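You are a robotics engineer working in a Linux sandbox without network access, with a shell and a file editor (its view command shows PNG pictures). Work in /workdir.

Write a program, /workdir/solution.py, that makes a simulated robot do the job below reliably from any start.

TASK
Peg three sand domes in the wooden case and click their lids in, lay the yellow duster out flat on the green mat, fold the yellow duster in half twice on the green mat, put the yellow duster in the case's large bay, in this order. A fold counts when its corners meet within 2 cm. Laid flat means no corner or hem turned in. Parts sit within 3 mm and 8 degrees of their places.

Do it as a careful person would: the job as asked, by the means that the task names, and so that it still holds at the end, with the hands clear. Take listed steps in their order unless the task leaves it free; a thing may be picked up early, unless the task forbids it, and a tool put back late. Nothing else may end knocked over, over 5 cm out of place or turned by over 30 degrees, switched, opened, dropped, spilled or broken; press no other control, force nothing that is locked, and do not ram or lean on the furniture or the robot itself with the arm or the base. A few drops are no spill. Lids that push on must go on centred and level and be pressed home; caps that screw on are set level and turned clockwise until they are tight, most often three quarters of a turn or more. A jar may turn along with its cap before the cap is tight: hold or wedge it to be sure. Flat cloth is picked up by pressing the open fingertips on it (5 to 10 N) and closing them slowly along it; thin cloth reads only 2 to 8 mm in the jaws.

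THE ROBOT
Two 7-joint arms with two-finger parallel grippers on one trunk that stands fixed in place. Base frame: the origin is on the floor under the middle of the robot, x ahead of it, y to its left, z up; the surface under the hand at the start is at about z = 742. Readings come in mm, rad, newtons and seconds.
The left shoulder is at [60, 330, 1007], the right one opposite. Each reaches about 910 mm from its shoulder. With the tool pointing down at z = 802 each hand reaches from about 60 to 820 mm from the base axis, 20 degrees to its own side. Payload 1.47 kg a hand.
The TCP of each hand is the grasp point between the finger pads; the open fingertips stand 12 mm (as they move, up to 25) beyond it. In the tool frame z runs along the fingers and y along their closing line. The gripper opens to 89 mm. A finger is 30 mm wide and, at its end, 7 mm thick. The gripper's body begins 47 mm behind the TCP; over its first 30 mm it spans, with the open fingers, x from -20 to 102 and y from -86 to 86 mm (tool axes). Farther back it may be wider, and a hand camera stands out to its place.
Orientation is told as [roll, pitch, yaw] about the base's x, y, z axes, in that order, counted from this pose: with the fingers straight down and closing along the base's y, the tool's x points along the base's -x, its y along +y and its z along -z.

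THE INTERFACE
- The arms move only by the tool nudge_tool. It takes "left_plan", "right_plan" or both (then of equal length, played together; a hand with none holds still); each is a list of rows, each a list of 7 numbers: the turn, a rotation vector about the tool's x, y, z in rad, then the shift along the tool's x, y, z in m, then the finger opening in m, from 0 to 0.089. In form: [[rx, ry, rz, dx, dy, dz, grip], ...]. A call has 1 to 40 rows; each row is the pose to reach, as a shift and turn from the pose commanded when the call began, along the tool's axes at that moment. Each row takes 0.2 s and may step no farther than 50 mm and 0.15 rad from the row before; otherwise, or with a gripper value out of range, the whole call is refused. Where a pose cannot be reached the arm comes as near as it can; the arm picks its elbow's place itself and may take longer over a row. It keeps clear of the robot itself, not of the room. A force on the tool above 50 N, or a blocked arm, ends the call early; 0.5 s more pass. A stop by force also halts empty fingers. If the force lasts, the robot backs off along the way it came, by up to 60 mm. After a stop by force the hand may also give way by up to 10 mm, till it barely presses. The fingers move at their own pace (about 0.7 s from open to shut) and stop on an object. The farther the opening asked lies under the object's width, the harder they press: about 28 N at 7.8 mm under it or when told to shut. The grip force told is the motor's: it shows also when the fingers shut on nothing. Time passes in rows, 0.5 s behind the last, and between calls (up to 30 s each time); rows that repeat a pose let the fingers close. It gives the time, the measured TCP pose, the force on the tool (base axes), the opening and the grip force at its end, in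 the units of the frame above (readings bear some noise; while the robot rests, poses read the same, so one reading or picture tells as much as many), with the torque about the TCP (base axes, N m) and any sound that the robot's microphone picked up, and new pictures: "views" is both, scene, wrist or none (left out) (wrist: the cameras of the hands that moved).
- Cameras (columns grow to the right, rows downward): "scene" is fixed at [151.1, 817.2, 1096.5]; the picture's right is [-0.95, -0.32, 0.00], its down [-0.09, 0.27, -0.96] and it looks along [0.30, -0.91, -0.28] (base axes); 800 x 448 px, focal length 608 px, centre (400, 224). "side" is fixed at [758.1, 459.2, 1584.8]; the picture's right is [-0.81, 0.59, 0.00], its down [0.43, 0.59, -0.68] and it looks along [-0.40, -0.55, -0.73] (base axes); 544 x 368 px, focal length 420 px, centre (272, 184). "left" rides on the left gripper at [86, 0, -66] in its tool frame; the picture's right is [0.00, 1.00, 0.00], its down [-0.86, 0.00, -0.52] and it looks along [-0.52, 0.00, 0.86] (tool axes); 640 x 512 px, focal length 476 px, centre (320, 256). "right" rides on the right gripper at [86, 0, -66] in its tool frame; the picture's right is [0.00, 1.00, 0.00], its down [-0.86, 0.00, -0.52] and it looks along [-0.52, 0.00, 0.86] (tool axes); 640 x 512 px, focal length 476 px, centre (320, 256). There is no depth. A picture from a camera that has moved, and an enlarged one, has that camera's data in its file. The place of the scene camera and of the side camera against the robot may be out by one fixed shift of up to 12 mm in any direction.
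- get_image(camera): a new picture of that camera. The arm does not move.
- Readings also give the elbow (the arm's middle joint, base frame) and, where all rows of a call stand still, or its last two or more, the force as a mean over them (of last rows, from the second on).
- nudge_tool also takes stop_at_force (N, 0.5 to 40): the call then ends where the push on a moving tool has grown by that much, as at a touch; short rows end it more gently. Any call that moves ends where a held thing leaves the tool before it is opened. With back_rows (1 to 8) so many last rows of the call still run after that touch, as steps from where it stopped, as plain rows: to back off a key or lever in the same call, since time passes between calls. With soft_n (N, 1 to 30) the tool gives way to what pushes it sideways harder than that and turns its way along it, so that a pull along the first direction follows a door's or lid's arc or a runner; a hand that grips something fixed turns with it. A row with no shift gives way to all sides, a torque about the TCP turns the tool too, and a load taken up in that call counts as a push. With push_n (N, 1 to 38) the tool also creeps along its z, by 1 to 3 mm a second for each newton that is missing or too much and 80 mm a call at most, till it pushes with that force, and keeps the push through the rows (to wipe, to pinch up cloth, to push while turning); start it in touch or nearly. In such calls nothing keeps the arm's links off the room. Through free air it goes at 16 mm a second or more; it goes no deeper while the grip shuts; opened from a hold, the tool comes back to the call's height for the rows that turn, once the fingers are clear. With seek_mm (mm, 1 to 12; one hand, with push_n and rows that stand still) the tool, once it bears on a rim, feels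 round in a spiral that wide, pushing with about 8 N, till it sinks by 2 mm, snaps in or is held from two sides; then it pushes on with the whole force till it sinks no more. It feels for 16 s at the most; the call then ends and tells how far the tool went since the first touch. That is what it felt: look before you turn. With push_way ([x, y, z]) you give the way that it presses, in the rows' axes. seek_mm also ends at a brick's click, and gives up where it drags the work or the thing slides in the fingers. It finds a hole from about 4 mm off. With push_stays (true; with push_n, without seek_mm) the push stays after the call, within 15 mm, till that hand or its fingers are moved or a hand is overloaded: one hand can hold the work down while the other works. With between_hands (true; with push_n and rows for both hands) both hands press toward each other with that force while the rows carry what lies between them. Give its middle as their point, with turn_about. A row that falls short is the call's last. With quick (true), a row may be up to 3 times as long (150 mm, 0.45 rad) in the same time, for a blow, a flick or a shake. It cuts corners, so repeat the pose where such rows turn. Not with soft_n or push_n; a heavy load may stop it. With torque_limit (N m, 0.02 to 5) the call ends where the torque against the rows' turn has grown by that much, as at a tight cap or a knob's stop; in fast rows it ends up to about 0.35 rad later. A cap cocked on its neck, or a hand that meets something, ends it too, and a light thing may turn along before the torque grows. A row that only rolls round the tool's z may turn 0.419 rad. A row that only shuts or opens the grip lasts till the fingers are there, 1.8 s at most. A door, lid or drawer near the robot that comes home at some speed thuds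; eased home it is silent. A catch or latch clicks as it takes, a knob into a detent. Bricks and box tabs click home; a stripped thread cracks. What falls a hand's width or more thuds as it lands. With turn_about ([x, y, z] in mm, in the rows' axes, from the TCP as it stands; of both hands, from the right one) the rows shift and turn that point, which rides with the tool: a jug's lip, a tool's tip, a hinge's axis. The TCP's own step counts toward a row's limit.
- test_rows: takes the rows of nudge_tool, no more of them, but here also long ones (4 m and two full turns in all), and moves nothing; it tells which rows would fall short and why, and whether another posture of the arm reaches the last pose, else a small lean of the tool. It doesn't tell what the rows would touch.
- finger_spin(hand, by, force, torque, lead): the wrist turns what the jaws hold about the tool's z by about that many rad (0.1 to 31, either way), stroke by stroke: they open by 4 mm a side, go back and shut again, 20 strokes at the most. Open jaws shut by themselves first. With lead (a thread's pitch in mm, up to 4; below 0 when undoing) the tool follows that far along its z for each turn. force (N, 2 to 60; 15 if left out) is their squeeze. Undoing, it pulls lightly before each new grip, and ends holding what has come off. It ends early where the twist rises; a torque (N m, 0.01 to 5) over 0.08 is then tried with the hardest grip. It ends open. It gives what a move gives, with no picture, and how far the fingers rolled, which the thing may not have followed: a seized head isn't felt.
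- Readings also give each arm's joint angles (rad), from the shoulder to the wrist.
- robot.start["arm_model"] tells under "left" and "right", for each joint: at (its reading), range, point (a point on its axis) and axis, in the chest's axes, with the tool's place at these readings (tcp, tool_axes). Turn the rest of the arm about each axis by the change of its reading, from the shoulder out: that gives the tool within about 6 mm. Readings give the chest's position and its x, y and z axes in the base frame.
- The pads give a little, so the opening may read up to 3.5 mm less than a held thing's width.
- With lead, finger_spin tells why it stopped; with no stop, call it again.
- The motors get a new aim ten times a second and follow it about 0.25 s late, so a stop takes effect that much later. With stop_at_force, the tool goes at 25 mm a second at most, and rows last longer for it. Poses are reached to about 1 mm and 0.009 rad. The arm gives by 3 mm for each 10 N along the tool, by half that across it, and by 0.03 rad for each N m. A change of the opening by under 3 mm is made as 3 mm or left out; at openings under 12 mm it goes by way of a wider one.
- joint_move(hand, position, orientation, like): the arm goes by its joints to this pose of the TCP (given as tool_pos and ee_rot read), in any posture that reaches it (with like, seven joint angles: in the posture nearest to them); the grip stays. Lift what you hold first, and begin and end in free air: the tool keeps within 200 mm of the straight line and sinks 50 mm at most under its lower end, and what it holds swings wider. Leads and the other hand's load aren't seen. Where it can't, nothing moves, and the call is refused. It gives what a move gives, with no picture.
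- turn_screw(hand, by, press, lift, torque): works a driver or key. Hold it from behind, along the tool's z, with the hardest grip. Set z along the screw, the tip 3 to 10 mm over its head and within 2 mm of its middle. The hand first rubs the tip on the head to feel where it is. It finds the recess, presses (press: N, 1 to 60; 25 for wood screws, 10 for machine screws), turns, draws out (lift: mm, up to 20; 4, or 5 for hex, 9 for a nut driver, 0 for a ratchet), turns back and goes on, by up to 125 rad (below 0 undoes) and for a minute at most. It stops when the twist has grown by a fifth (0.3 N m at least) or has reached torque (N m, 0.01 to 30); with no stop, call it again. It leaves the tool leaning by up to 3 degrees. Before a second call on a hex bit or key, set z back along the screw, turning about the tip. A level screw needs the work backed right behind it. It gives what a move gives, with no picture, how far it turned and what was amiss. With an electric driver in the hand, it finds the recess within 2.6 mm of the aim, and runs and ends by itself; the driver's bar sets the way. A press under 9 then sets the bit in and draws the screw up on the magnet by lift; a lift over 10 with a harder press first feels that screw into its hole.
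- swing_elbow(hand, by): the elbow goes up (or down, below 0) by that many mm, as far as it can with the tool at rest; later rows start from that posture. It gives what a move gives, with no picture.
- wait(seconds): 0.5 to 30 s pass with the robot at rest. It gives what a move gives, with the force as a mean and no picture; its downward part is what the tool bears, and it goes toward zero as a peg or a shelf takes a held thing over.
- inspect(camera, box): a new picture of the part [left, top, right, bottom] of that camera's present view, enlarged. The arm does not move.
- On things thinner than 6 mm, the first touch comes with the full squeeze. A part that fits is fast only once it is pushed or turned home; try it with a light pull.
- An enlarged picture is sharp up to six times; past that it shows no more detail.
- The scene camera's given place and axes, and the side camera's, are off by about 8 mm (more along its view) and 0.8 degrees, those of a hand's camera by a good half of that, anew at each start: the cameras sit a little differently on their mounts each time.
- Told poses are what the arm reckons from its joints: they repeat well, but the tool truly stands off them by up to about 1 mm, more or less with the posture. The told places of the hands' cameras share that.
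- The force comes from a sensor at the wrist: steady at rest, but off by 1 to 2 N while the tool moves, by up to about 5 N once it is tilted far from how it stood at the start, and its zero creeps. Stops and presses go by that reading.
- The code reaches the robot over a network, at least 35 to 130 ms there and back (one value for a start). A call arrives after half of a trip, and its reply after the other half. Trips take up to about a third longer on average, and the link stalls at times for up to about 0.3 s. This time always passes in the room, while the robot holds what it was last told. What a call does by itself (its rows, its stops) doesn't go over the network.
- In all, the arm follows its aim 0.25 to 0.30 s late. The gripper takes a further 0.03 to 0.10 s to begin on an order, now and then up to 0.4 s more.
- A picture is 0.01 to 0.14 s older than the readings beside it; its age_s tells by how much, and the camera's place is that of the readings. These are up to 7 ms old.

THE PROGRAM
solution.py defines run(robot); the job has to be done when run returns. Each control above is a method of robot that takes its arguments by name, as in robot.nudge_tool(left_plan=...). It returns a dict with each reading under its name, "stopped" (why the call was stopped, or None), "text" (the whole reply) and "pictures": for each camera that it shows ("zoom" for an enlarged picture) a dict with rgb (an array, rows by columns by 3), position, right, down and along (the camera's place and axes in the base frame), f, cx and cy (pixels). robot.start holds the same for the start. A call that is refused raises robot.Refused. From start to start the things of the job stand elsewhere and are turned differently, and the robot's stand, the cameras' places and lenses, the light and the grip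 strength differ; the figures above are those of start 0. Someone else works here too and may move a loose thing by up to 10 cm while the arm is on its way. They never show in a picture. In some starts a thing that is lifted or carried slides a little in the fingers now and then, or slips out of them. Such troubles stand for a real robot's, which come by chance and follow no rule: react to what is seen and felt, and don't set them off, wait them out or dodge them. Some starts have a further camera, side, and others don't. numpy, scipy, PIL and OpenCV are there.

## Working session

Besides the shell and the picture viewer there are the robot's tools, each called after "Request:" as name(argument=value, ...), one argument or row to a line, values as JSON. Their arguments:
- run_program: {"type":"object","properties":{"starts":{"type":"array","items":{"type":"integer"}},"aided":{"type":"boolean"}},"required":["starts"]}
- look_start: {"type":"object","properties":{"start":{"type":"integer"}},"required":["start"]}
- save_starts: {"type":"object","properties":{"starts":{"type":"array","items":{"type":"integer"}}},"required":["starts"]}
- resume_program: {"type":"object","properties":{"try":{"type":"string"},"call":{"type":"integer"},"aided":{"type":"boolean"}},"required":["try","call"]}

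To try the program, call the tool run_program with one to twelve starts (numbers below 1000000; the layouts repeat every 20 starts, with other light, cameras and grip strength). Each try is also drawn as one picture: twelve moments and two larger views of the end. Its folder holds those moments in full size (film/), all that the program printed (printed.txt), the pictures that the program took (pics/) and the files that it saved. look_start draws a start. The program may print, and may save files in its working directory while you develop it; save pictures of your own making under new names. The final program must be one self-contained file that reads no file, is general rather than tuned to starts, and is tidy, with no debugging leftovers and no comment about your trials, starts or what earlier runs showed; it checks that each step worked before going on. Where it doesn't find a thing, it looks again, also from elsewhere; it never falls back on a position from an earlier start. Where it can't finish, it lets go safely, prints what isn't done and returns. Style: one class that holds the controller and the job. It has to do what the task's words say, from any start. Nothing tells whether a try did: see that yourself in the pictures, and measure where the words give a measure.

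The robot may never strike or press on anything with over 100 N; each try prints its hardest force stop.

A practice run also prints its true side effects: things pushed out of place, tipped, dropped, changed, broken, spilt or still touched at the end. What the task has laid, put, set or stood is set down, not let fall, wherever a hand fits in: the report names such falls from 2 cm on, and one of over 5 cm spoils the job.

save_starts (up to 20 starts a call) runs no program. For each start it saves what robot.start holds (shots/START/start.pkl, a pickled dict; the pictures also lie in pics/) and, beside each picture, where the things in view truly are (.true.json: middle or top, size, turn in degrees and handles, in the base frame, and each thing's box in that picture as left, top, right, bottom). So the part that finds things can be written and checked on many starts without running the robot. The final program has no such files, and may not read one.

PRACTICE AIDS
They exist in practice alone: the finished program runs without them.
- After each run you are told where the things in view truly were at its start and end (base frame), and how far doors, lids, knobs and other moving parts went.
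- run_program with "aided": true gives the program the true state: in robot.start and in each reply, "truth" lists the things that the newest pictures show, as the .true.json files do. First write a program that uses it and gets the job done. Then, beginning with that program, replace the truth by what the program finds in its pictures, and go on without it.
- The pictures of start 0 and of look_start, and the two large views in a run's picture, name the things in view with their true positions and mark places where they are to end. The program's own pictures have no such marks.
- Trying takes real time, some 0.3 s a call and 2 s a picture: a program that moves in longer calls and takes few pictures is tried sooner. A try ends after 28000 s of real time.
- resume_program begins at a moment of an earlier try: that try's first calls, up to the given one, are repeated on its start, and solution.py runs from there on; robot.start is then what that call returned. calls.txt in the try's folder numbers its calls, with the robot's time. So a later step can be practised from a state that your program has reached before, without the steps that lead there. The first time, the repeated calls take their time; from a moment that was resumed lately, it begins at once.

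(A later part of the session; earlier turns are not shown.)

```bash
cd /workdir; cat src/c_fit.py src/d_0survey.py src/z_debug.py src/y_state.py src/x_parts.py
```

```text
    # ------------------------------------------------------------------ fitting turned things to pictures

    @staticmethod
    def outline(solid, slant):
        """The edges of an upright solid that show from (sin slant, 0, cos slant): points and their tangents."""
        key = round(slant / 0.04)
        if key not in solid.outlines:
            eye = np.array([np.sin(key * 0.04), 0, np.cos(key * 0.04)])
            turn = np.linspace(0, 2 * np.pi, 181)
            out = np.outer(np.cos(turn), np.cross([0, 1, 0], eye)) + np.outer(np.sin(turn), [0, 1, 0])
            loops = [np.c_[r * heading(turn).T, np.full(len(turn), z)] for r, z in solid.rings]
            for part in solid.parts:
                r, z = part[np.argmax(np.c_[norm(out[:, :2]), out[:, 2]] @ part.T, 1)].T
                loops.append(np.c_[r[:, None] * unit(out[:, :2]), z])
            points, tangents = [], []
            for loop in loops:
                run = np.r_[0, np.cumsum(norm(np.diff(loop, axis=0)))]
                marks = np.linspace(0, run[-1], int(run[-1] / solid.step), endpoint=False)
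                here, ahead, behind = (np.stack([np.interp(marks + d, run, c, period=run[-1]) for c in loop.T], 1)
                                       for d in (0, 0.3, -0.3))
                fresh = np.all([norm(here[:, None] - p).min(1) > 0.55 * solid.step for p in points] + [marks >= 0], 0)
                points.append(here[fresh] if fresh.any() else here[:1])
                tangents.append((ahead - behind)[fresh] if fresh.any() else (ahead - behind)[:1])
            points, tangents = np.concatenate(points), unit(np.concatenate(tangents))
            ray = points[:, None] + np.linspace(0.3, 2.5 * solid.radius, 70)[:, None] * eye
            hidden = sum((norm(ray[..., :2]) < np.interp(ray[..., 2], p[:, 1], p[:, 0], 0, 0) - 0.1).any(1) for p in solid.parts)
            solid.outlines[key] = points[hidden == 0], tangents[hidden == 0]
        return solid.outlines[key]

    def edges_of(self, solid, pic, centre, axis):
        """A solid's edges as offsets from its middle, their pixels, and their normals in the picture."""
        eye = unit(pic['position'] - centre)
        side = unit(np.cross(axis, eye + 1e-5))
        frame = np.stack([np.cross(side, axis), side, axis])
        points, tangents = (v @ frame for v in self.outline(solid, np.arccos(np.clip(eye @ axis, -1, 1))))
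        pixels = project(pic, centre + points)
        return points, pixels, unit(project(pic, centre + points + 0.1 * tangents) - pixels) @ [[0, 1], [-1, 0]]

    def likely_poses(self, solid, pics, guess, reach, axes):
        """Tries the solid along all these axes and at every shift within reach; gives the best few (middle, axis)."""
        scores, sights = 0, []
        for pic in pics:
            cell = 0.4 * solid.step
            size, half = pic['f'] * cell / norm(guess - pic['position']), int(reach / cell)
            small = cv2.resize(np.sqrt(pic['rgb'].astype(np.float32)), None, None, 1 / size, 1 / size, cv2.INTER_AREA)
            dx, dy = (cv2.Sobel(small, -1, *d) / 8 for d in ((1, 0), (0, 1)))
            slopes = np.stack([norm(dx * np.cos(a) + dy * np.sin(a)) for a in np.arange(8) * np.pi / 8])
            sharp = np.maximum(slopes - 0.7 * np.roll(slopes, 4, 0), 0)
            pad = half + int(1.5 * solid.radius / cell) + 3
            marks = np.pad(sharp / (sharp + 0.35) - 0.3, ((0, 0), (pad, pad), (pad, pad)))
            windows = np.lib.stride_tricks.sliding_window_view(marks, (2 * half + 1,) * 2, (1, 2))
            best, pixels = [], []
            for axis in axes:
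                _, uv, normals = self.edges_of(solid, pic, guess, axis)
                u, v = np.clip(np.round((uv + 0.5) / size - 0.5).astype(int) + pad - half, 0, np.array(windows.shape[2:0:-1]) - 1).T
                votes = windows[np.round(bearing(normals) * 8 / np.pi).astype(int) % 8, v, u].sum(0)
                best.append(votes.max())
                pixels.append((np.array(np.unravel_index(votes.argmax(), votes.shape))[::-1] - half) * size)
            scores = scores + np.array(best)
            sights.append(unit(rays(pic, project(pic, guess) + np.array(pixels))))
        found = []
        for k in np.argsort(-scores):
            if len(found) < 5 and all(axes[k] @ axis < 0.96 for _, axis in found):
                across = [np.eye(3) - np.outer(s[k], s[k]) for s in sights]
                centre = np.linalg.solve(sum(across) + 1e-3 * np.eye(3), sum(a @ p['position'] for a, p in zip(across, pics)) + 1e-3 * guess)
                found.append((centre, axes[k]))
        return found

    def refine(self, solid, pics, centre, axis, give=5.0, tilt_give=0.3):
        """Draws a solid's pose onto the pictures' edges, from a pose that is right within give (mm) and tilt_give.
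        Each camera may stand a little off its told place."""
        first, first_axis, slips = centre, axis, np.zeros((len(pics), 3))
        for reach in solid.step * np.array([1.2, 1.0, 0.7, 0.5, 0.35, 0.25, 0.2, 0.2]):
            weights = 1 / np.r_[np.broadcast_to(give, 3), [tilt_give] * 3, [0.25] * slips.size]
            rows = [np.c_[np.diag(weights), weights * np.r_[first - centre, np.cross(axis, first_axis), -slips.ravel()]],
                    np.r_[0, 0, 0, 100 * axis, np.zeros(slips.size + 1)][None]]
            matches = []
            for k, pic in enumerate(pics):
                points, pixels, normals = self.edges_of(solid, pic, centre + slips[k], axis)
                scale = pic['f'] / ((centre - pic['position']) @ pic['along'])
                off, weight = self.nearest_edges(pic, pixels, normals, reach * scale, max(1.0, 0.07 * scale))
                across = normals[:, :1] * pic['right'] + normals[:, 1:] * pic['down']
                across = across - pic['along'] * (across * rays(pic, pixels)).sum(1, keepdims=True)
                rows.append(np.c_[across, np.cross(points, across), np.kron(np.eye(len(pics))[k], across), off / scale]
                            * np.sqrt(weight)[:, None] / (2 * reach))
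                matches.append(weight)
            rows = np.concatenate(rows)
            move = np.linalg.lstsq(rows[:, :-1], rows[:, -1], rcond=None)[0]
            centre, axis, slips = centre + move[:3], Rotation.from_rotvec(move[3:6]).apply(axis), slips + move[6:].reshape(-1, 3)
        return SimpleNamespace(solid=solid, centre=centre, axis=axis, tilt=np.arccos(np.clip(axis[2], -1, 1)), slips=slips,
                               match=min(m.mean() for m in matches), score=sum((m - 0.25).sum() for m in matches))

    @staticmethod
    def nearest_edges(pic, pixels, normals, reach, gap):
        """How far along its normal each pixel's nearest edge lies, and how much (0 to 1) that edge is to be trusted."""
        if 'soft' not in pic:
            pic['soft'] = cv2.GaussianBlur(np.sqrt(pic['rgb'].astype(np.float32)), (0, 0), 1.0)
        steps = np.linspace(-2, 2, 33) * reach
        ahead, behind = (cv2.remap(pic['soft'], (pixels[:, None] + normals[:, None] * (steps[:, None] + d)).astype(np.float32),
                                   None, cv2.INTER_LINEAR, borderMode=cv2.BORDER_REPLICATE) for d in (gap, -gap))
        jump = norm(ahead - behind)
        peak = (jump[:, 1:-1] >= np.maximum(jump[:, :-2], jump[:, 2:])) * jump[:, 1:-1]
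        merit = peak ** 2 / (peak ** 2 + 0.6 ** 2) * np.exp(-(steps[1:-1] / reach) ** 2)
        return steps[1 + merit.argmax(1)], merit.max(1)

    def fit(self, solid, pics, guess, reach, tilt=np.pi, about=UP):
        """The pose of a solid that lies within reach of guess and within tilt of an axis, and how well it matches."""
        poses = self.likely_poses(solid, pics, guess, reach, np.r_[[about], AXES[AXES @ about > np.cos(tilt)]])
        return max((self.refine(solid, pics, *pose) for pose in poses), key=lambda f: f.score)

    def fit_upright(self, solid, pics, guess, reach):
        """The place of a solid that is known to stand upright at the height of guess."""
        centre = self.likely_poses(solid, pics, guess, reach, UP[None])[0][0]
        centre = on_plane(pics[0], project(pics[0], centre), guess[2])
        return self.refine(solid, pics, centre, UP, (3, 3, 0.05), 0.005)

    # ------------------------------------------------------------------ finding the things

    def mat_mask(self, pic):
        red, blue, light = self.tints(pic, 2.0)
        return ((abs(red) < 0.15) & (abs(blue) < 0.15) & (light > -0.8)).astype(np.uint8)

    def grid_pixels(self, pic):
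        """Pixels on the lines of the mat's grid."""
        mat = cv2.erode(self.mat_mask(pic), np.ones((11, 11), np.uint8)) > 0
        smooth = cv2.GaussianBlur(np.log(pic['rgb'].astype(np.float32).mean(2) + 3), (0, 0), 1.5)
        xx, yy, xy = (cv2.Sobel(smooth, -1, *d) for d in ((2, 0), (0, 2), (1, 1)))
        ridge = np.hypot((xx - yy) / 2, xy) - (xx + yy) / 2
        pixels = np.argwhere(mat & (ridge > np.percentile(ridge[mat], 96)))[:, ::-1]
        return pixels[np.linspace(0, len(pixels) - 1, 1500).astype(int)]

    def calibrate(self, pics):
        """Finds how the cameras sit on the hands: all pictures must show one and the same square grid on the mat."""
        pixels = [self.grid_pixels(pic) for pic in pics]

        def on_mat(x):
            errors = dict(zip(HANDS, x[:12].reshape(2, 6)))
            return [on_plane(self.mounted(pic, errors[pic['hand']]), uv, TABLE) for pic, uv in zip(pics, pixels)]

        def off_grid(x):
            return wrap(local(np.concatenate(on_mat(x)), grid + x[12:] * [1, 1, 0.001]), GRID)

        def wave(angle):
            return np.exp(2j * np.pi / GRID * local(first, np.r_[first.mean(0)[:2], angle])).mean(0)

        x = np.zeros(15)
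        first = on_mat(x)[0]
        angle = max(np.arange(-0.8, 0.8, 0.01), key=lambda a: abs(wave(a)).sum())
        grid = np.r_[placed(np.angle(wave(angle)) * GRID / 2 / np.pi, np.r_[first.mean(0)[:2], angle]), angle]
        for gate in (14, 8, 4, 2.5, 2):
            off = abs(off_grid(x))
            on_line = (off < gate) & (off[:, ::-1] > gate)
            x = least_squares(lambda x: np.r_[off_grid(x)[on_line] / 2, x[:12] / np.tile(np.repeat([3, 5], 3), 2)], x,
                              loss='soft_l1', max_nfev=5).x
        self.log('CAL', np.round(x, 1).tolist(), np.round(np.median(abs(off_grid(x)).min(1).reshape(-1, 1500), 1), 2))  #dbg
        self.mounts = dict(zip(HANDS, x[:12].reshape(2, 6)))

    def plan_view(self, pic, layers, z, cell):
        """The places of a grid of cells at height z, and layers of a picture at these places (zero where unseen)."""
        middle = on_plane(pic, [pic['cx'], pic['cy']], z)
        steps = np.arange(-0.85, 0.85, cell / norm(middle - pic['position'])) * norm(middle - pic['position'])
        places = middle + np.stack(np.meshgrid(steps, steps, [0], indexing='ij'), -1)[:, :, 0]
        pixels = project(pic, places).astype(np.float32)
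        seen = self.in_view(pic, pixels)
        return places, np.stack([cv2.remap(layer.astype(np.float32), pixels, None, cv2.INTER_LINEAR) * seen for layer in layers], -1)

    def mat_corner(self, pics):
        """The near right corner of as much of the mat as the pictures show."""
        seen = []
        for pic in pics:
            mat = cv2.morphologyEx(self.mat_mask(pic), cv2.MORPH_OPEN, np.ones((15, 15), np.uint8))
            labels = cv2.connectedComponents(mat)[1]
            seen.append(on_plane(pic, np.argwhere(labels == np.bincount(labels[labels > 0]).argmax())[::7, ::-1], TABLE))
        return np.percentile(np.concatenate(seen)[:, :2], 0.02, axis=0)

    def find_box(self, pic, half, top, pattern, turn):
        """The pose of the box whose pattern (weights of wood and of maroon at its own places) fits the picture best,
        and how well it fits. The box is taken to lie beside the case, once that is known."""
        red, blue, _ = self.tints(pic)
        wood = (abs(red - 0.62) < 0.22) & (blue > -0.42)
        places, layers = self.plan_view(pic, [1.0 * wood - self.mat_mask(pic), red > 0.84], top - 4, 4.0)
        if half is BOARD_HALF:
            layers[(abs(local(places, self.case)) < CASE_HALF + 10).all(-1)] = 0
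        steps = np.arange(-55, 56) * 4.0
        around, best = np.stack(np.meshgrid(steps, steps, indexing='ij'), -1), (-1, None)
        for angle in np.arange(-turn / 2, turn / 2, 0.06):
            weights = np.stack(pattern(local(around, np.array([0, 0, angle]))), -1).astype(np.float32)
            scores = sum(cv2.filter2D(layers[..., k], -1, weights[..., k], borderType=cv2.BORDER_CONSTANT) for k in (0, 1))
            score = scores.max() / (abs(weights[..., 0]).sum() + np.maximum(weights[..., 1], 0).sum())
            if score > best[0]:
                best = score, np.r_[places.reshape(-1, 3)[scores.argmax(), :2], angle]
        return self.refine_box(pic, half, top, best[1]), best[0]

    def refine_box(self, pic, half, top, pose):
        """Draws the outline of a box that stands on the mat onto the picture's edges."""
        ways = np.repeat([[1, 0], [0, 1], [-1, 0], [0, -1]], 40, 0)
        points = (ways + ways[:, ::-1] * np.tile(np.linspace(-0.93, 0.93, 40), 4)[:, None]) * half
        mat = self.mat_mask(pic)
        for reach in (4, 3, 2, 1.5, 1, 1):
            xy, out = placed(points, pose), placed(ways, pose) - pose[:2]
            facing = ((pic['position'][:2] - xy) * out).sum(1) > 0
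            edge = np.c_[xy, np.where(facing, TABLE, top)]
            along = project(pic, edge + np.cross(UP, np.c_[out, 0 * facing])) - project(pic, edge)
            pixels, normals = project(pic, edge), unit(along) @ [[0, 1], [-1, 0]]
            scale = ((project(pic, edge + np.c_[out, 0 * facing]) - pixels) * normals).sum(1)
            off, weight = self.nearest_edges(pic, pixels, normals, reach * abs(scale).mean(), 1.0)
            beyond = (pixels + normals * (scale * 9)[:, None]).astype(np.float32)
            weight = weight * self.in_view(pic, pixels) * cv2.remap(mat, beyond[None], None, cv2.INTER_NEAREST)[0]
            rows = np.r_[np.c_[out, cross(xy - pose[:2], out), off / scale] * weight[:, None], np.diag([0.3, 0.3, 30, 0])]
            pose = pose + np.linalg.lstsq(rows[:, :3], rows[:, 3], rcond=None)[0]
        return pose

    def find_case(self, pic):
        def pattern(xy):
            body, near = ((abs(xy) < CASE_HALF + margin).all(-1) for margin in (0, 25))
            bay = (abs(xy - [PEG_OFFSET, 0]) < [PEG_BAY_HALF, BAY_HALF]).all(-1)
            return 1.0 * (body & ~bay) - (near & ~body), 4.0 * bay - 1.0 * (near & ~bay)

        return self.find_box(pic, CASE_HALF, CASE_TOP, pattern, 2 * np.pi)

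    def find_board(self, pic):
        def pattern(xy):
            body, near = ((abs(xy) < BOARD_HALF + margin).all(-1) for margin in (0, 30))
            return 2.0 * body - near, 0.0 * body

        return self.find_box(pic, BOARD_HALF, BOARD_TOP, pattern, np.pi)

    def spots_of(self, pic, layer, z, inner, outer, least):
        """The places on the mat round which a layer is higher at the inner radius than at the outer, on most sides;
        the strongest first."""
        places, view = self.plan_view(pic, [layer, np.ones_like(layer)], z, 1.0)
        view = cv2.GaussianBlur(view, (0, 0), 1.8)
        inside, around = (np.stack([np.roll(view, np.round(r * heading(a)).astype(int), (0, 1)) for a in np.arange(12) * np.pi / 6])
                          for r in (inner, outer))
        steps = np.sort((inside[..., 0] - around[..., 0]) * around[..., 1], 0)
        scores = steps[1:5].mean(0) * (places[..., 0] > self.mat[0] + 8)
        found = []
        while scores.max() > least:
            found.append(places.reshape(-1, 3)[scores.argmax()])
            scores[norm(places - found[-1]) < 1.2 * outer] = 0
        return found

    def free_places(self, pic, room):
        """Places with so much bare mat all round them."""
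        places, mat = self.plan_view(pic, [self.mat_mask(pic)], TABLE, 5.0)
        return places[5 * cv2.distanceTransform((mat[..., 0] > 0.5).astype(np.uint8), cv2.DIST_L2, 3) > room]

    def survey(self):
        """Looks at the mat from far and near with both hands, for the cameras' true places and the room to work in."""
        aims = {'left': at([430, 210], TABLE), 'right': at([490, -200], TABLE)}
        for h in HANDS:
            self.posture(h, *self.view_pose(h, aims[h], 560, -1.5 * np.pi))
        self.shift(HANDS, 0, grip=89)
        pics = [self.picture(h, 'A') for h in HANDS]
        self.mat = self.mat_corner(pics)
        self.case = self.find_case(pics[0])[0]
        self.travel({'left': (*self.view_pose('left', at(self.case[:2] + [0, 230], TABLE), 380, -np.pi), 89),
                     'right': (*self.view_pose('right', at([500, self.case[1] - 500], TABLE), 450, -np.pi), 89)})
        pics += [self.picture(h, 'B') for h in HANDS]
        self.mat = self.mat_corner(pics)
        self.wall = self.mat[1] - 30
        self.near_x = max(self.mat[0] + 25, 330 + 0.5 * max(0, self.wall + 620))
        self.left_y = self.case[1] - 170
        for h, aside in zip(HANDS, (280, -300)):
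            free = np.concatenate([self.free_places(pic, 60) for pic in pics if pic['hand'] == h])
            if len(free):
                aims[h] = free[norm(free[:, :2] - [520, self.case[1] + aside]).argmin()]
        for turn in (1.4, -1.4):
            self.travel({h: (*self.view_pose(h, aims[h], far, self.easy_yaw(h, aims[h]) + turn, CAMERA_TILT), 89)
                         for h, far in zip(HANDS, (190, 240))})
            pics += [self.picture(h, 'C') for h in HANDS]
        self.calibrate(pics)
        self.log('mat', np.round(self.mat), 'near', self.near_x)  #dbg

    def look_over(self, attempt=0):
        """Finds the case and the board from above, and the likely places of loose domes and lids.
        Later attempts look from elsewhere."""
        aside = np.array([0, 90]) + (attempt > 0) * 90 * heading(2.4 * attempt)
        for _ in range(3):
            pose = self.view_pose('left', at(self.case[:2] + aside, TABLE), 540, -1.5 * np.pi)
            self.travel({'left': (*pose, 89), 'right': self.rest_pose('right')}, 860)
            self.tidy_arm('left')
            pic = self.picture('left', 'over')
            case, score = self.find_case(pic)
            if score > 0.6:
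                break
            aside = np.array([0, 0]) if aside.any() else self.random.uniform(-150, 150, 2)
            self.case = case if score > 0.35 else self.case
        else:
            raise Trouble('the case is not to be seen')
        self.case = case
        board, score = self.find_board(pic)
        self.board = board if score > 0.45 else None
        self.free = self.free_places(pic, 50)
        red, blue, light = self.tints(pic)
        pale = (np.clip(blue / 0.35 + 0.85, 0, 1) * (light > 0.1) * (abs(red - 0.48) < 0.23)).astype(np.float32)
        domes = self.spots_of(pic, light + np.maximum(red - 0.4, 0) < -1.15, TABLE + 24, 14, 33, 0.2)
        lids = self.spots_of(pic, cv2.morphologyEx(pale, cv2.MORPH_OPEN, np.ones((3, 3))), TABLE + 10, 3, 11, 0.18)
        pegs = [self.peg(k) for k in range(3)]
        lids = [p for p in lids if all(norm(np.cross(p - d, unit(d - pic['position']))) > 24 for d in domes)
                and all(norm(p - peg) > 17 for peg in pegs)]
        domes = [p for p in domes if all(norm(p - peg) > 30 for peg, has in zip(pegs, self.pegged) if has)]
        self.loose = {'dome': domes, 'lid': lids}
        self.log('OVER case', np.round(self.case, 2).tolist(), 'board', np.round(board, 2).tolist(), {k: [np.round(p[:2]).astype(int).tolist() for p in v] for k, v in self.loose.items()})  #dbg

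    def peg(self, k):
        return at(placed([PEG_OFFSET, PEG_ROW[k]], self.case), PEG_TOP)
    def log(self, *a, **k):
        print('%6.1f' % self.reply["t"], *a, flush=True, **k)
    def notes(self):
        return [l[:100] for l in self.reply['text'].split('\n') if not l.startswith(('hardest', 'left_', 'right_', 'chest', 't:', 'truth', 'stops so', 'hardest', 'left joints', 'right joints', 'stopped in'))]
    def say(self, tag, hands):
        self.log(tag, ' | '.join('%s %s o%s F%s w%s ff%s' % (h[0], self.read(h, 'tool_pos').tolist(), np.round(self.attitude[h], 2).tolist(), self.read(h, 'wrist_force').tolist(), self.read(h, 'width'), self.read(h, 'finger_force')) for h in hands), *self.notes())
    def watch(self):
        r = self.reply
        with open('track.txt', 'a') as f:
            f.write(json.dumps({k: (np.asarray(v).tolist() if k != 'text' else [l for l in v.split('\n') if not l.startswith(('left_', 'right_', 'chest', 't:', 'truth'))]) for k, v in r.items() if k not in ('pictures', 'truth')}) + '\n')
        if r['stopped'] and 'as much as was asked' not in r['stopped']: self.log('STOPPED', r['stopped'], self.notes())
    def keep(self, pic, name):
        self.shots += 1
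        name = 'p%02d_%s' % (self.shots, name)
        Image.fromarray(np.asarray(pic['rgb'])).save(name + '.png')
        d = {k: np.asarray(v).tolist() for k, v in pic.items() if k not in ('rgb', 'soft')}; d['truth'] = self.truth; d['t'] = self.reply['t']
        if name.endswith('_right'): self.log('PIC', name)
        json.dump(d, open(name + '.json', 'w'))
    def thing(self, name):
        found = [t for t in self.truth or [] if t['name'] == name]
        return found[0] if found else None
    def cloth_truth(self):
        d = self.thing('yellow duster')
        if d:
            c = np.array(d['own_corners'])
            self.log('  TRUE corners', np.round(c).astype(int).tolist(), 'open', d['lies_open'], 'top', d['top_z'], 'dist', [int(norm(c[i] - c[j])) for i, j in ((0, 1), (1, 2), (2, 3), (3, 0), (0, 2), (1, 3))])


    def tell(self, tag, part):
        near = [t for t in self.truth or [] if t['name'].endswith(part.solid.kind)]
        t = min(near, key=lambda t: norm(t['centre'] - part.centre)) if near else None
        self.log(tag, part.solid.kind, np.round(part.centre, 1), 'tilt %.1f az %.2f match %.2f score %.0f' % (np.degrees(part.tilt), bearing(part.axis), part.match, part.score), 'true %s %s' % (t['centre'], t['tilt']) if t and tag[:3] in ('top', 'bot') else '')

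    def show(self, name):
        shape = self.find_duster(name); q = self.square_of(shape)
        self.log('SHAPE', name, 'area', round(shape.area), q and ('sides', np.round(q.sides).tolist(), 'wavy', round(q.wavy), 'blunt', np.round(q.blunt).tolist(), 'skew', round(q.skew)))
        return q

    def setup(self, name):
        s = self.STATES[name]
        self.mounts = dict(zip(HANDS, np.array(s['cal']).reshape(2, 6)))
        self.mat, self.near_x, self.case = np.array(s['mat']), s['near'], np.array(s['case'])
        self.wall, self.left_y = self.mat[1] - 30, self.case[1] - 170

    def peek(self, aim, half, name, camera='scene'):
        if not hasattr(self, 'fixed'):
            self.fixed = {k: np.array(v) for k, v in self.robot.get_image(camera=camera)['pictures'][camera].items() if k in ('position', 'right', 'down', 'along', 'f', 'cx', 'cy')}
        c = project(self.fixed, aim); size = np.array([1.5, 1]) * half * self.fixed['f'] / norm(aim - self.fixed['position'])
        c = np.clip(c, size, np.array([800, 448]) - size)
        told = self.robot.inspect(camera=camera, box=[int(v) for v in (*(c - size), *(c + size))])['pictures']['zoom']
        self.shots += 1
        Image.fromarray(np.asarray(told['rgb'])).save('p%02d_%s.png' % (self.shots, name))

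    def true_corners(self, tag, name=None):
        self.picture('right', name)
        if name: self.picture('left', name)
        c = np.array(self.thing('yellow duster')['own_corners'])
        self.log('  TRUE', tag, np.round(c - UP * TABLE).astype(int).tolist())
        return c

    def gaps(self, tag):
        d = self.thing('yellow duster')
        if d:
            c = np.array(d['own_corners']); dist = norm(c[:, None] - c)
            self.log('GAPS', tag, np.round(c - [*c[:, :2].mean(0), TABLE]).astype(int).tolist(), 'near', np.round(np.sort(dist, 1)[:, 1]).tolist(), 'max %.0f' % dist.max())

    def fold_test(self, square, stage=0):
        if stage < 1:
            self.first_fold(square)
            square = self.show('fold1'); self.gaps('fold1')
        if stage < 2:
            self.second_fold(square)
        elif stage < 3:
            self.smooth(self.hem_of(square, np.array([1.0, 0])), 'left', TABLE)
        square = self.show('fold2'); self.gaps('fold2')
        self.zoom('right', at(square.centre, TABLE), 110, 'zoom2')
        if self.mode['one']:
            self.stow_by_one(square)
        else:
            self.slide(square, np.array([self.near_x + 90, self.left_y - 85]))
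            square = self.show('slid'); self.gaps('slid')
            self.stow(square)
        self.travel({'left': (*self.view_pose('left', at(self.case[:2] + [37, 0], TABLE), 400, -1.5 * np.pi), 89), 'right': self.rest_pose('right')}, 860)
        self.picture('left', 'bay'); self.gaps('bay')

    def brief(self, s):
        return s and 'cost %.2f gap %.0f %s' % (s.cost, s.gap, [np.round(a, 2).tolist() for a in s.attitudes.values()])
    STATES = {'021_start20': {'cal': [2.9, -2.0, 9.7, 10.4, 2.1, 3.0, 3.6, 6.9, 0.2, -13.9, 0.4, 5.2], 'mat': [189.0, -602.0], 'near': 330.0, 'case': [390.32, 51.23, -0.0]}, '021_start21': {'cal': [-0.4, -1.5, 2.1, -8.7, 5.9, 7.9, 4.1, -0.4, 0.4, 1.1, -12.5, -0.0], 'mat': [197.0, -610.0], 'near': 330.0, 'case': [389.37, 49.31, 0.0]}, '021_start22': {'cal': [-1.4, 0.0, -3.3, 5.5, 1.6, 3.2, -0.7, -2.0, -1.0, 0.8, -1.5, -2.5], 'mat': [194.0, -509.0], 'near': 370.32478616262205, 'case': [389.79, 150.84, 0.0]}, '021_start23': {'cal': [1.4, 4.6, 2.7, -0.2, -0.3, -3.9, 4.7, -3.7, 3.4, 3.3, -8.9, 7.8], 'mat': [188.0, -510.0], 'near': 369.9152364411365, 'case': [388.62, 150.36, 0.0]}, '021_start25': {'cal': [-0.8, 2.1, -9.8, 3.1, 4.9, -5.7, 2.4, -0.7, 10.1, -1.7, 5.4, 3.1], 'mat': [297.0, -506.0], 'near': 372.0925955263482, 'case': [489.51, 149.26, 0.0]}, '021_start26': {'cal': [5.9, 0.3, -0.1, -3.1, 2.8, -0.6, -4.7, -4.2, -13.2, -6.4, -4.3, 1.7], 'mat': [252.0, -660.0], 'near': 330.0, 'case': [439.66, 0.68, 0.0]}, '021_start30': {'cal': [-2.4, -2.9, -6.9, 4.2, 5.6, -2.6, -2.1, -1.6, 7.3, 4.7, -5.6, -1.3], 'mat': [295.0, -515.0], 'near': 367.6157217007981, 'case': [490.76, 149.31, -0.0]}, '021_start33': {'cal': [2.3, 5.2, -1.3, -8.5, 4.1, 8.5, 0.7, 3.1, -2.8, 3.0, 4.8, 4.9], 'mat': [305.0, -602.0], 'near': 330.0, 'case': [489.41, 50.45, -0.0]}, '021_start34':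 {'cal': [-1.0, 2.7, -2.3, -3.6, 3.0, -10.4, -0.5, -1.8, 2.5, 10.7, 1.4, 1.6], 'mat': [240.0, -459.0], 'near': 395.26978742300867, 'case': [439.69, 199.42, -0.0]}, '021_start35': {'cal': [1.0, 1.6, 0.2, 3.8, 1.6, 3.3, 0.2, -7.1, -0.3, -2.2, 2.6, -1.0], 'mat': [346.0, -455.0], 'near': 397.6615797151521, 'case': [540.14, 200.76, 0.0]}, '021_start37': {'cal': [0.1, -2.0, 12.6, -4.0, -3.2, -2.2, -0.3, -3.7, 2.2, -0.6, -0.6, 5.5], 'mat': [296.0, -607.0], 'near': 330.0, 'case': [491.23, 52.13, -0.0]}, '021_start38': {'cal': [-3.0, 2.4, 7.3, -1.6, 9.7, -6.7, -2.6, 0.7, 12.7, 0.2, -2.1, -1.8], 'mat': [344.0, -466.0], 'near': 392.04135430282736, 'case': [539.77, 201.33, -0.0]}}
    MODEL = {'left': {'at': [0.08692, 0.09774, 0.39706, 1.79559, -0.03979, 1.25681, -2.64714], 'range': [[-3.05433, 3.05433], [-2.02458, 2.05949], [-3.05433, 3.05433], [-0.05236, 3.15905], [-3.05433, 3.05433], [-1.65806, 3.10669], [-3.05433, 3.05433]], 'point': [[60.0, 330.0, 0.0], [60.0, 330.0, 0.0], [88.5, 327.5, 291.6], [134.7, 303.1, 286.9], [444.0, 139.9, 254.5], [444.0, 139.9, 254.5], [510.8, 103.8, 157.4]], 'axis': [[0.0, 0.0, -1.0], [0.0868, 0.9962, 0.0], [-0.0973, 0.0085, -0.9952], [0.4634, 0.8853, -0.0378], [-0.8369, 0.4513, 0.3096], [0.4747, 0.8802, 0.0001], [0.0006, -0.0005, 1.0]], 'slides': [False, False, False, False, False, False, False], 'tcp': [510.7, 103.9, 7.6], 'tool_axes': [[-1.0, 0.0002, 0.0006], [0.0002, 1.0, 0.0005], [-0.0006, 0.0005, -1.0]]}, 'right': {'at': [1.31964, -0.71209, -0.7271, 2.10731, -0.4489, 1.60256, -2.43089], 'range': [[-3.05433, 3.05433], [-2.02458, 2.05949], [-3.05433, 3.05433], [-0.05236, 3.15905], [-3.05433, 3.05433], [-1.65806, 3.10669], [-3.05433, 3.05433]], 'point': [[60.0, -330.0, 0.0], [60.0, -330.0, 0.0], [12.4, -515.4, 221.8], [53.6, -495.4, 247.4], [333.2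, -298.9, 328.4], [333.2, -298.9, 328.4], [390.8, -249.2, 231.5]], 'axis': [[0.0, 0.0, 1.0], [-0.9686, 0.2486, 0.0], [-0.1624, -0.6329, 0.757], [-0.5986, 0.6731, 0.4343], [0.7572, 0.6523, 0.0327], [-0.6527, 0.7576, 0.0006], [0.0004, 0.0011, -1.0]], 'slides': [False, False, False, False, False, False, False], 'tcp': [390.9, -249.1, 81.7], 'tool_axes': [[-1.0, -0.0005, -0.0004], [-0.0005, 1.0, 0.0011], [0.0004, 0.0011, -1.0]]}}

    def test(self):
        self.mode = dict(parts=7)
        self.survey()
        self.log('domes', self.fit_parts(DOME, self.pegged, self.peg_dome))
        if all(self.pegged): self.log('lids', self.fit_parts(LID, self.lidded, self.click_lid))
        self.travel({h: self.rest_pose(h) for h in HANDS}, 860)


def run(robot):
    import traceback, io, contextlib
    job = Job(robot)
    with open('log.txt', 'w') as f, contextlib.redirect_stdout(f):
        try:
            job.test()
        except Exception:
            print(traceback.format_exc())
    print('real %.0f' % (time.time() - job.t0), job.pegged, job.lidded)
```

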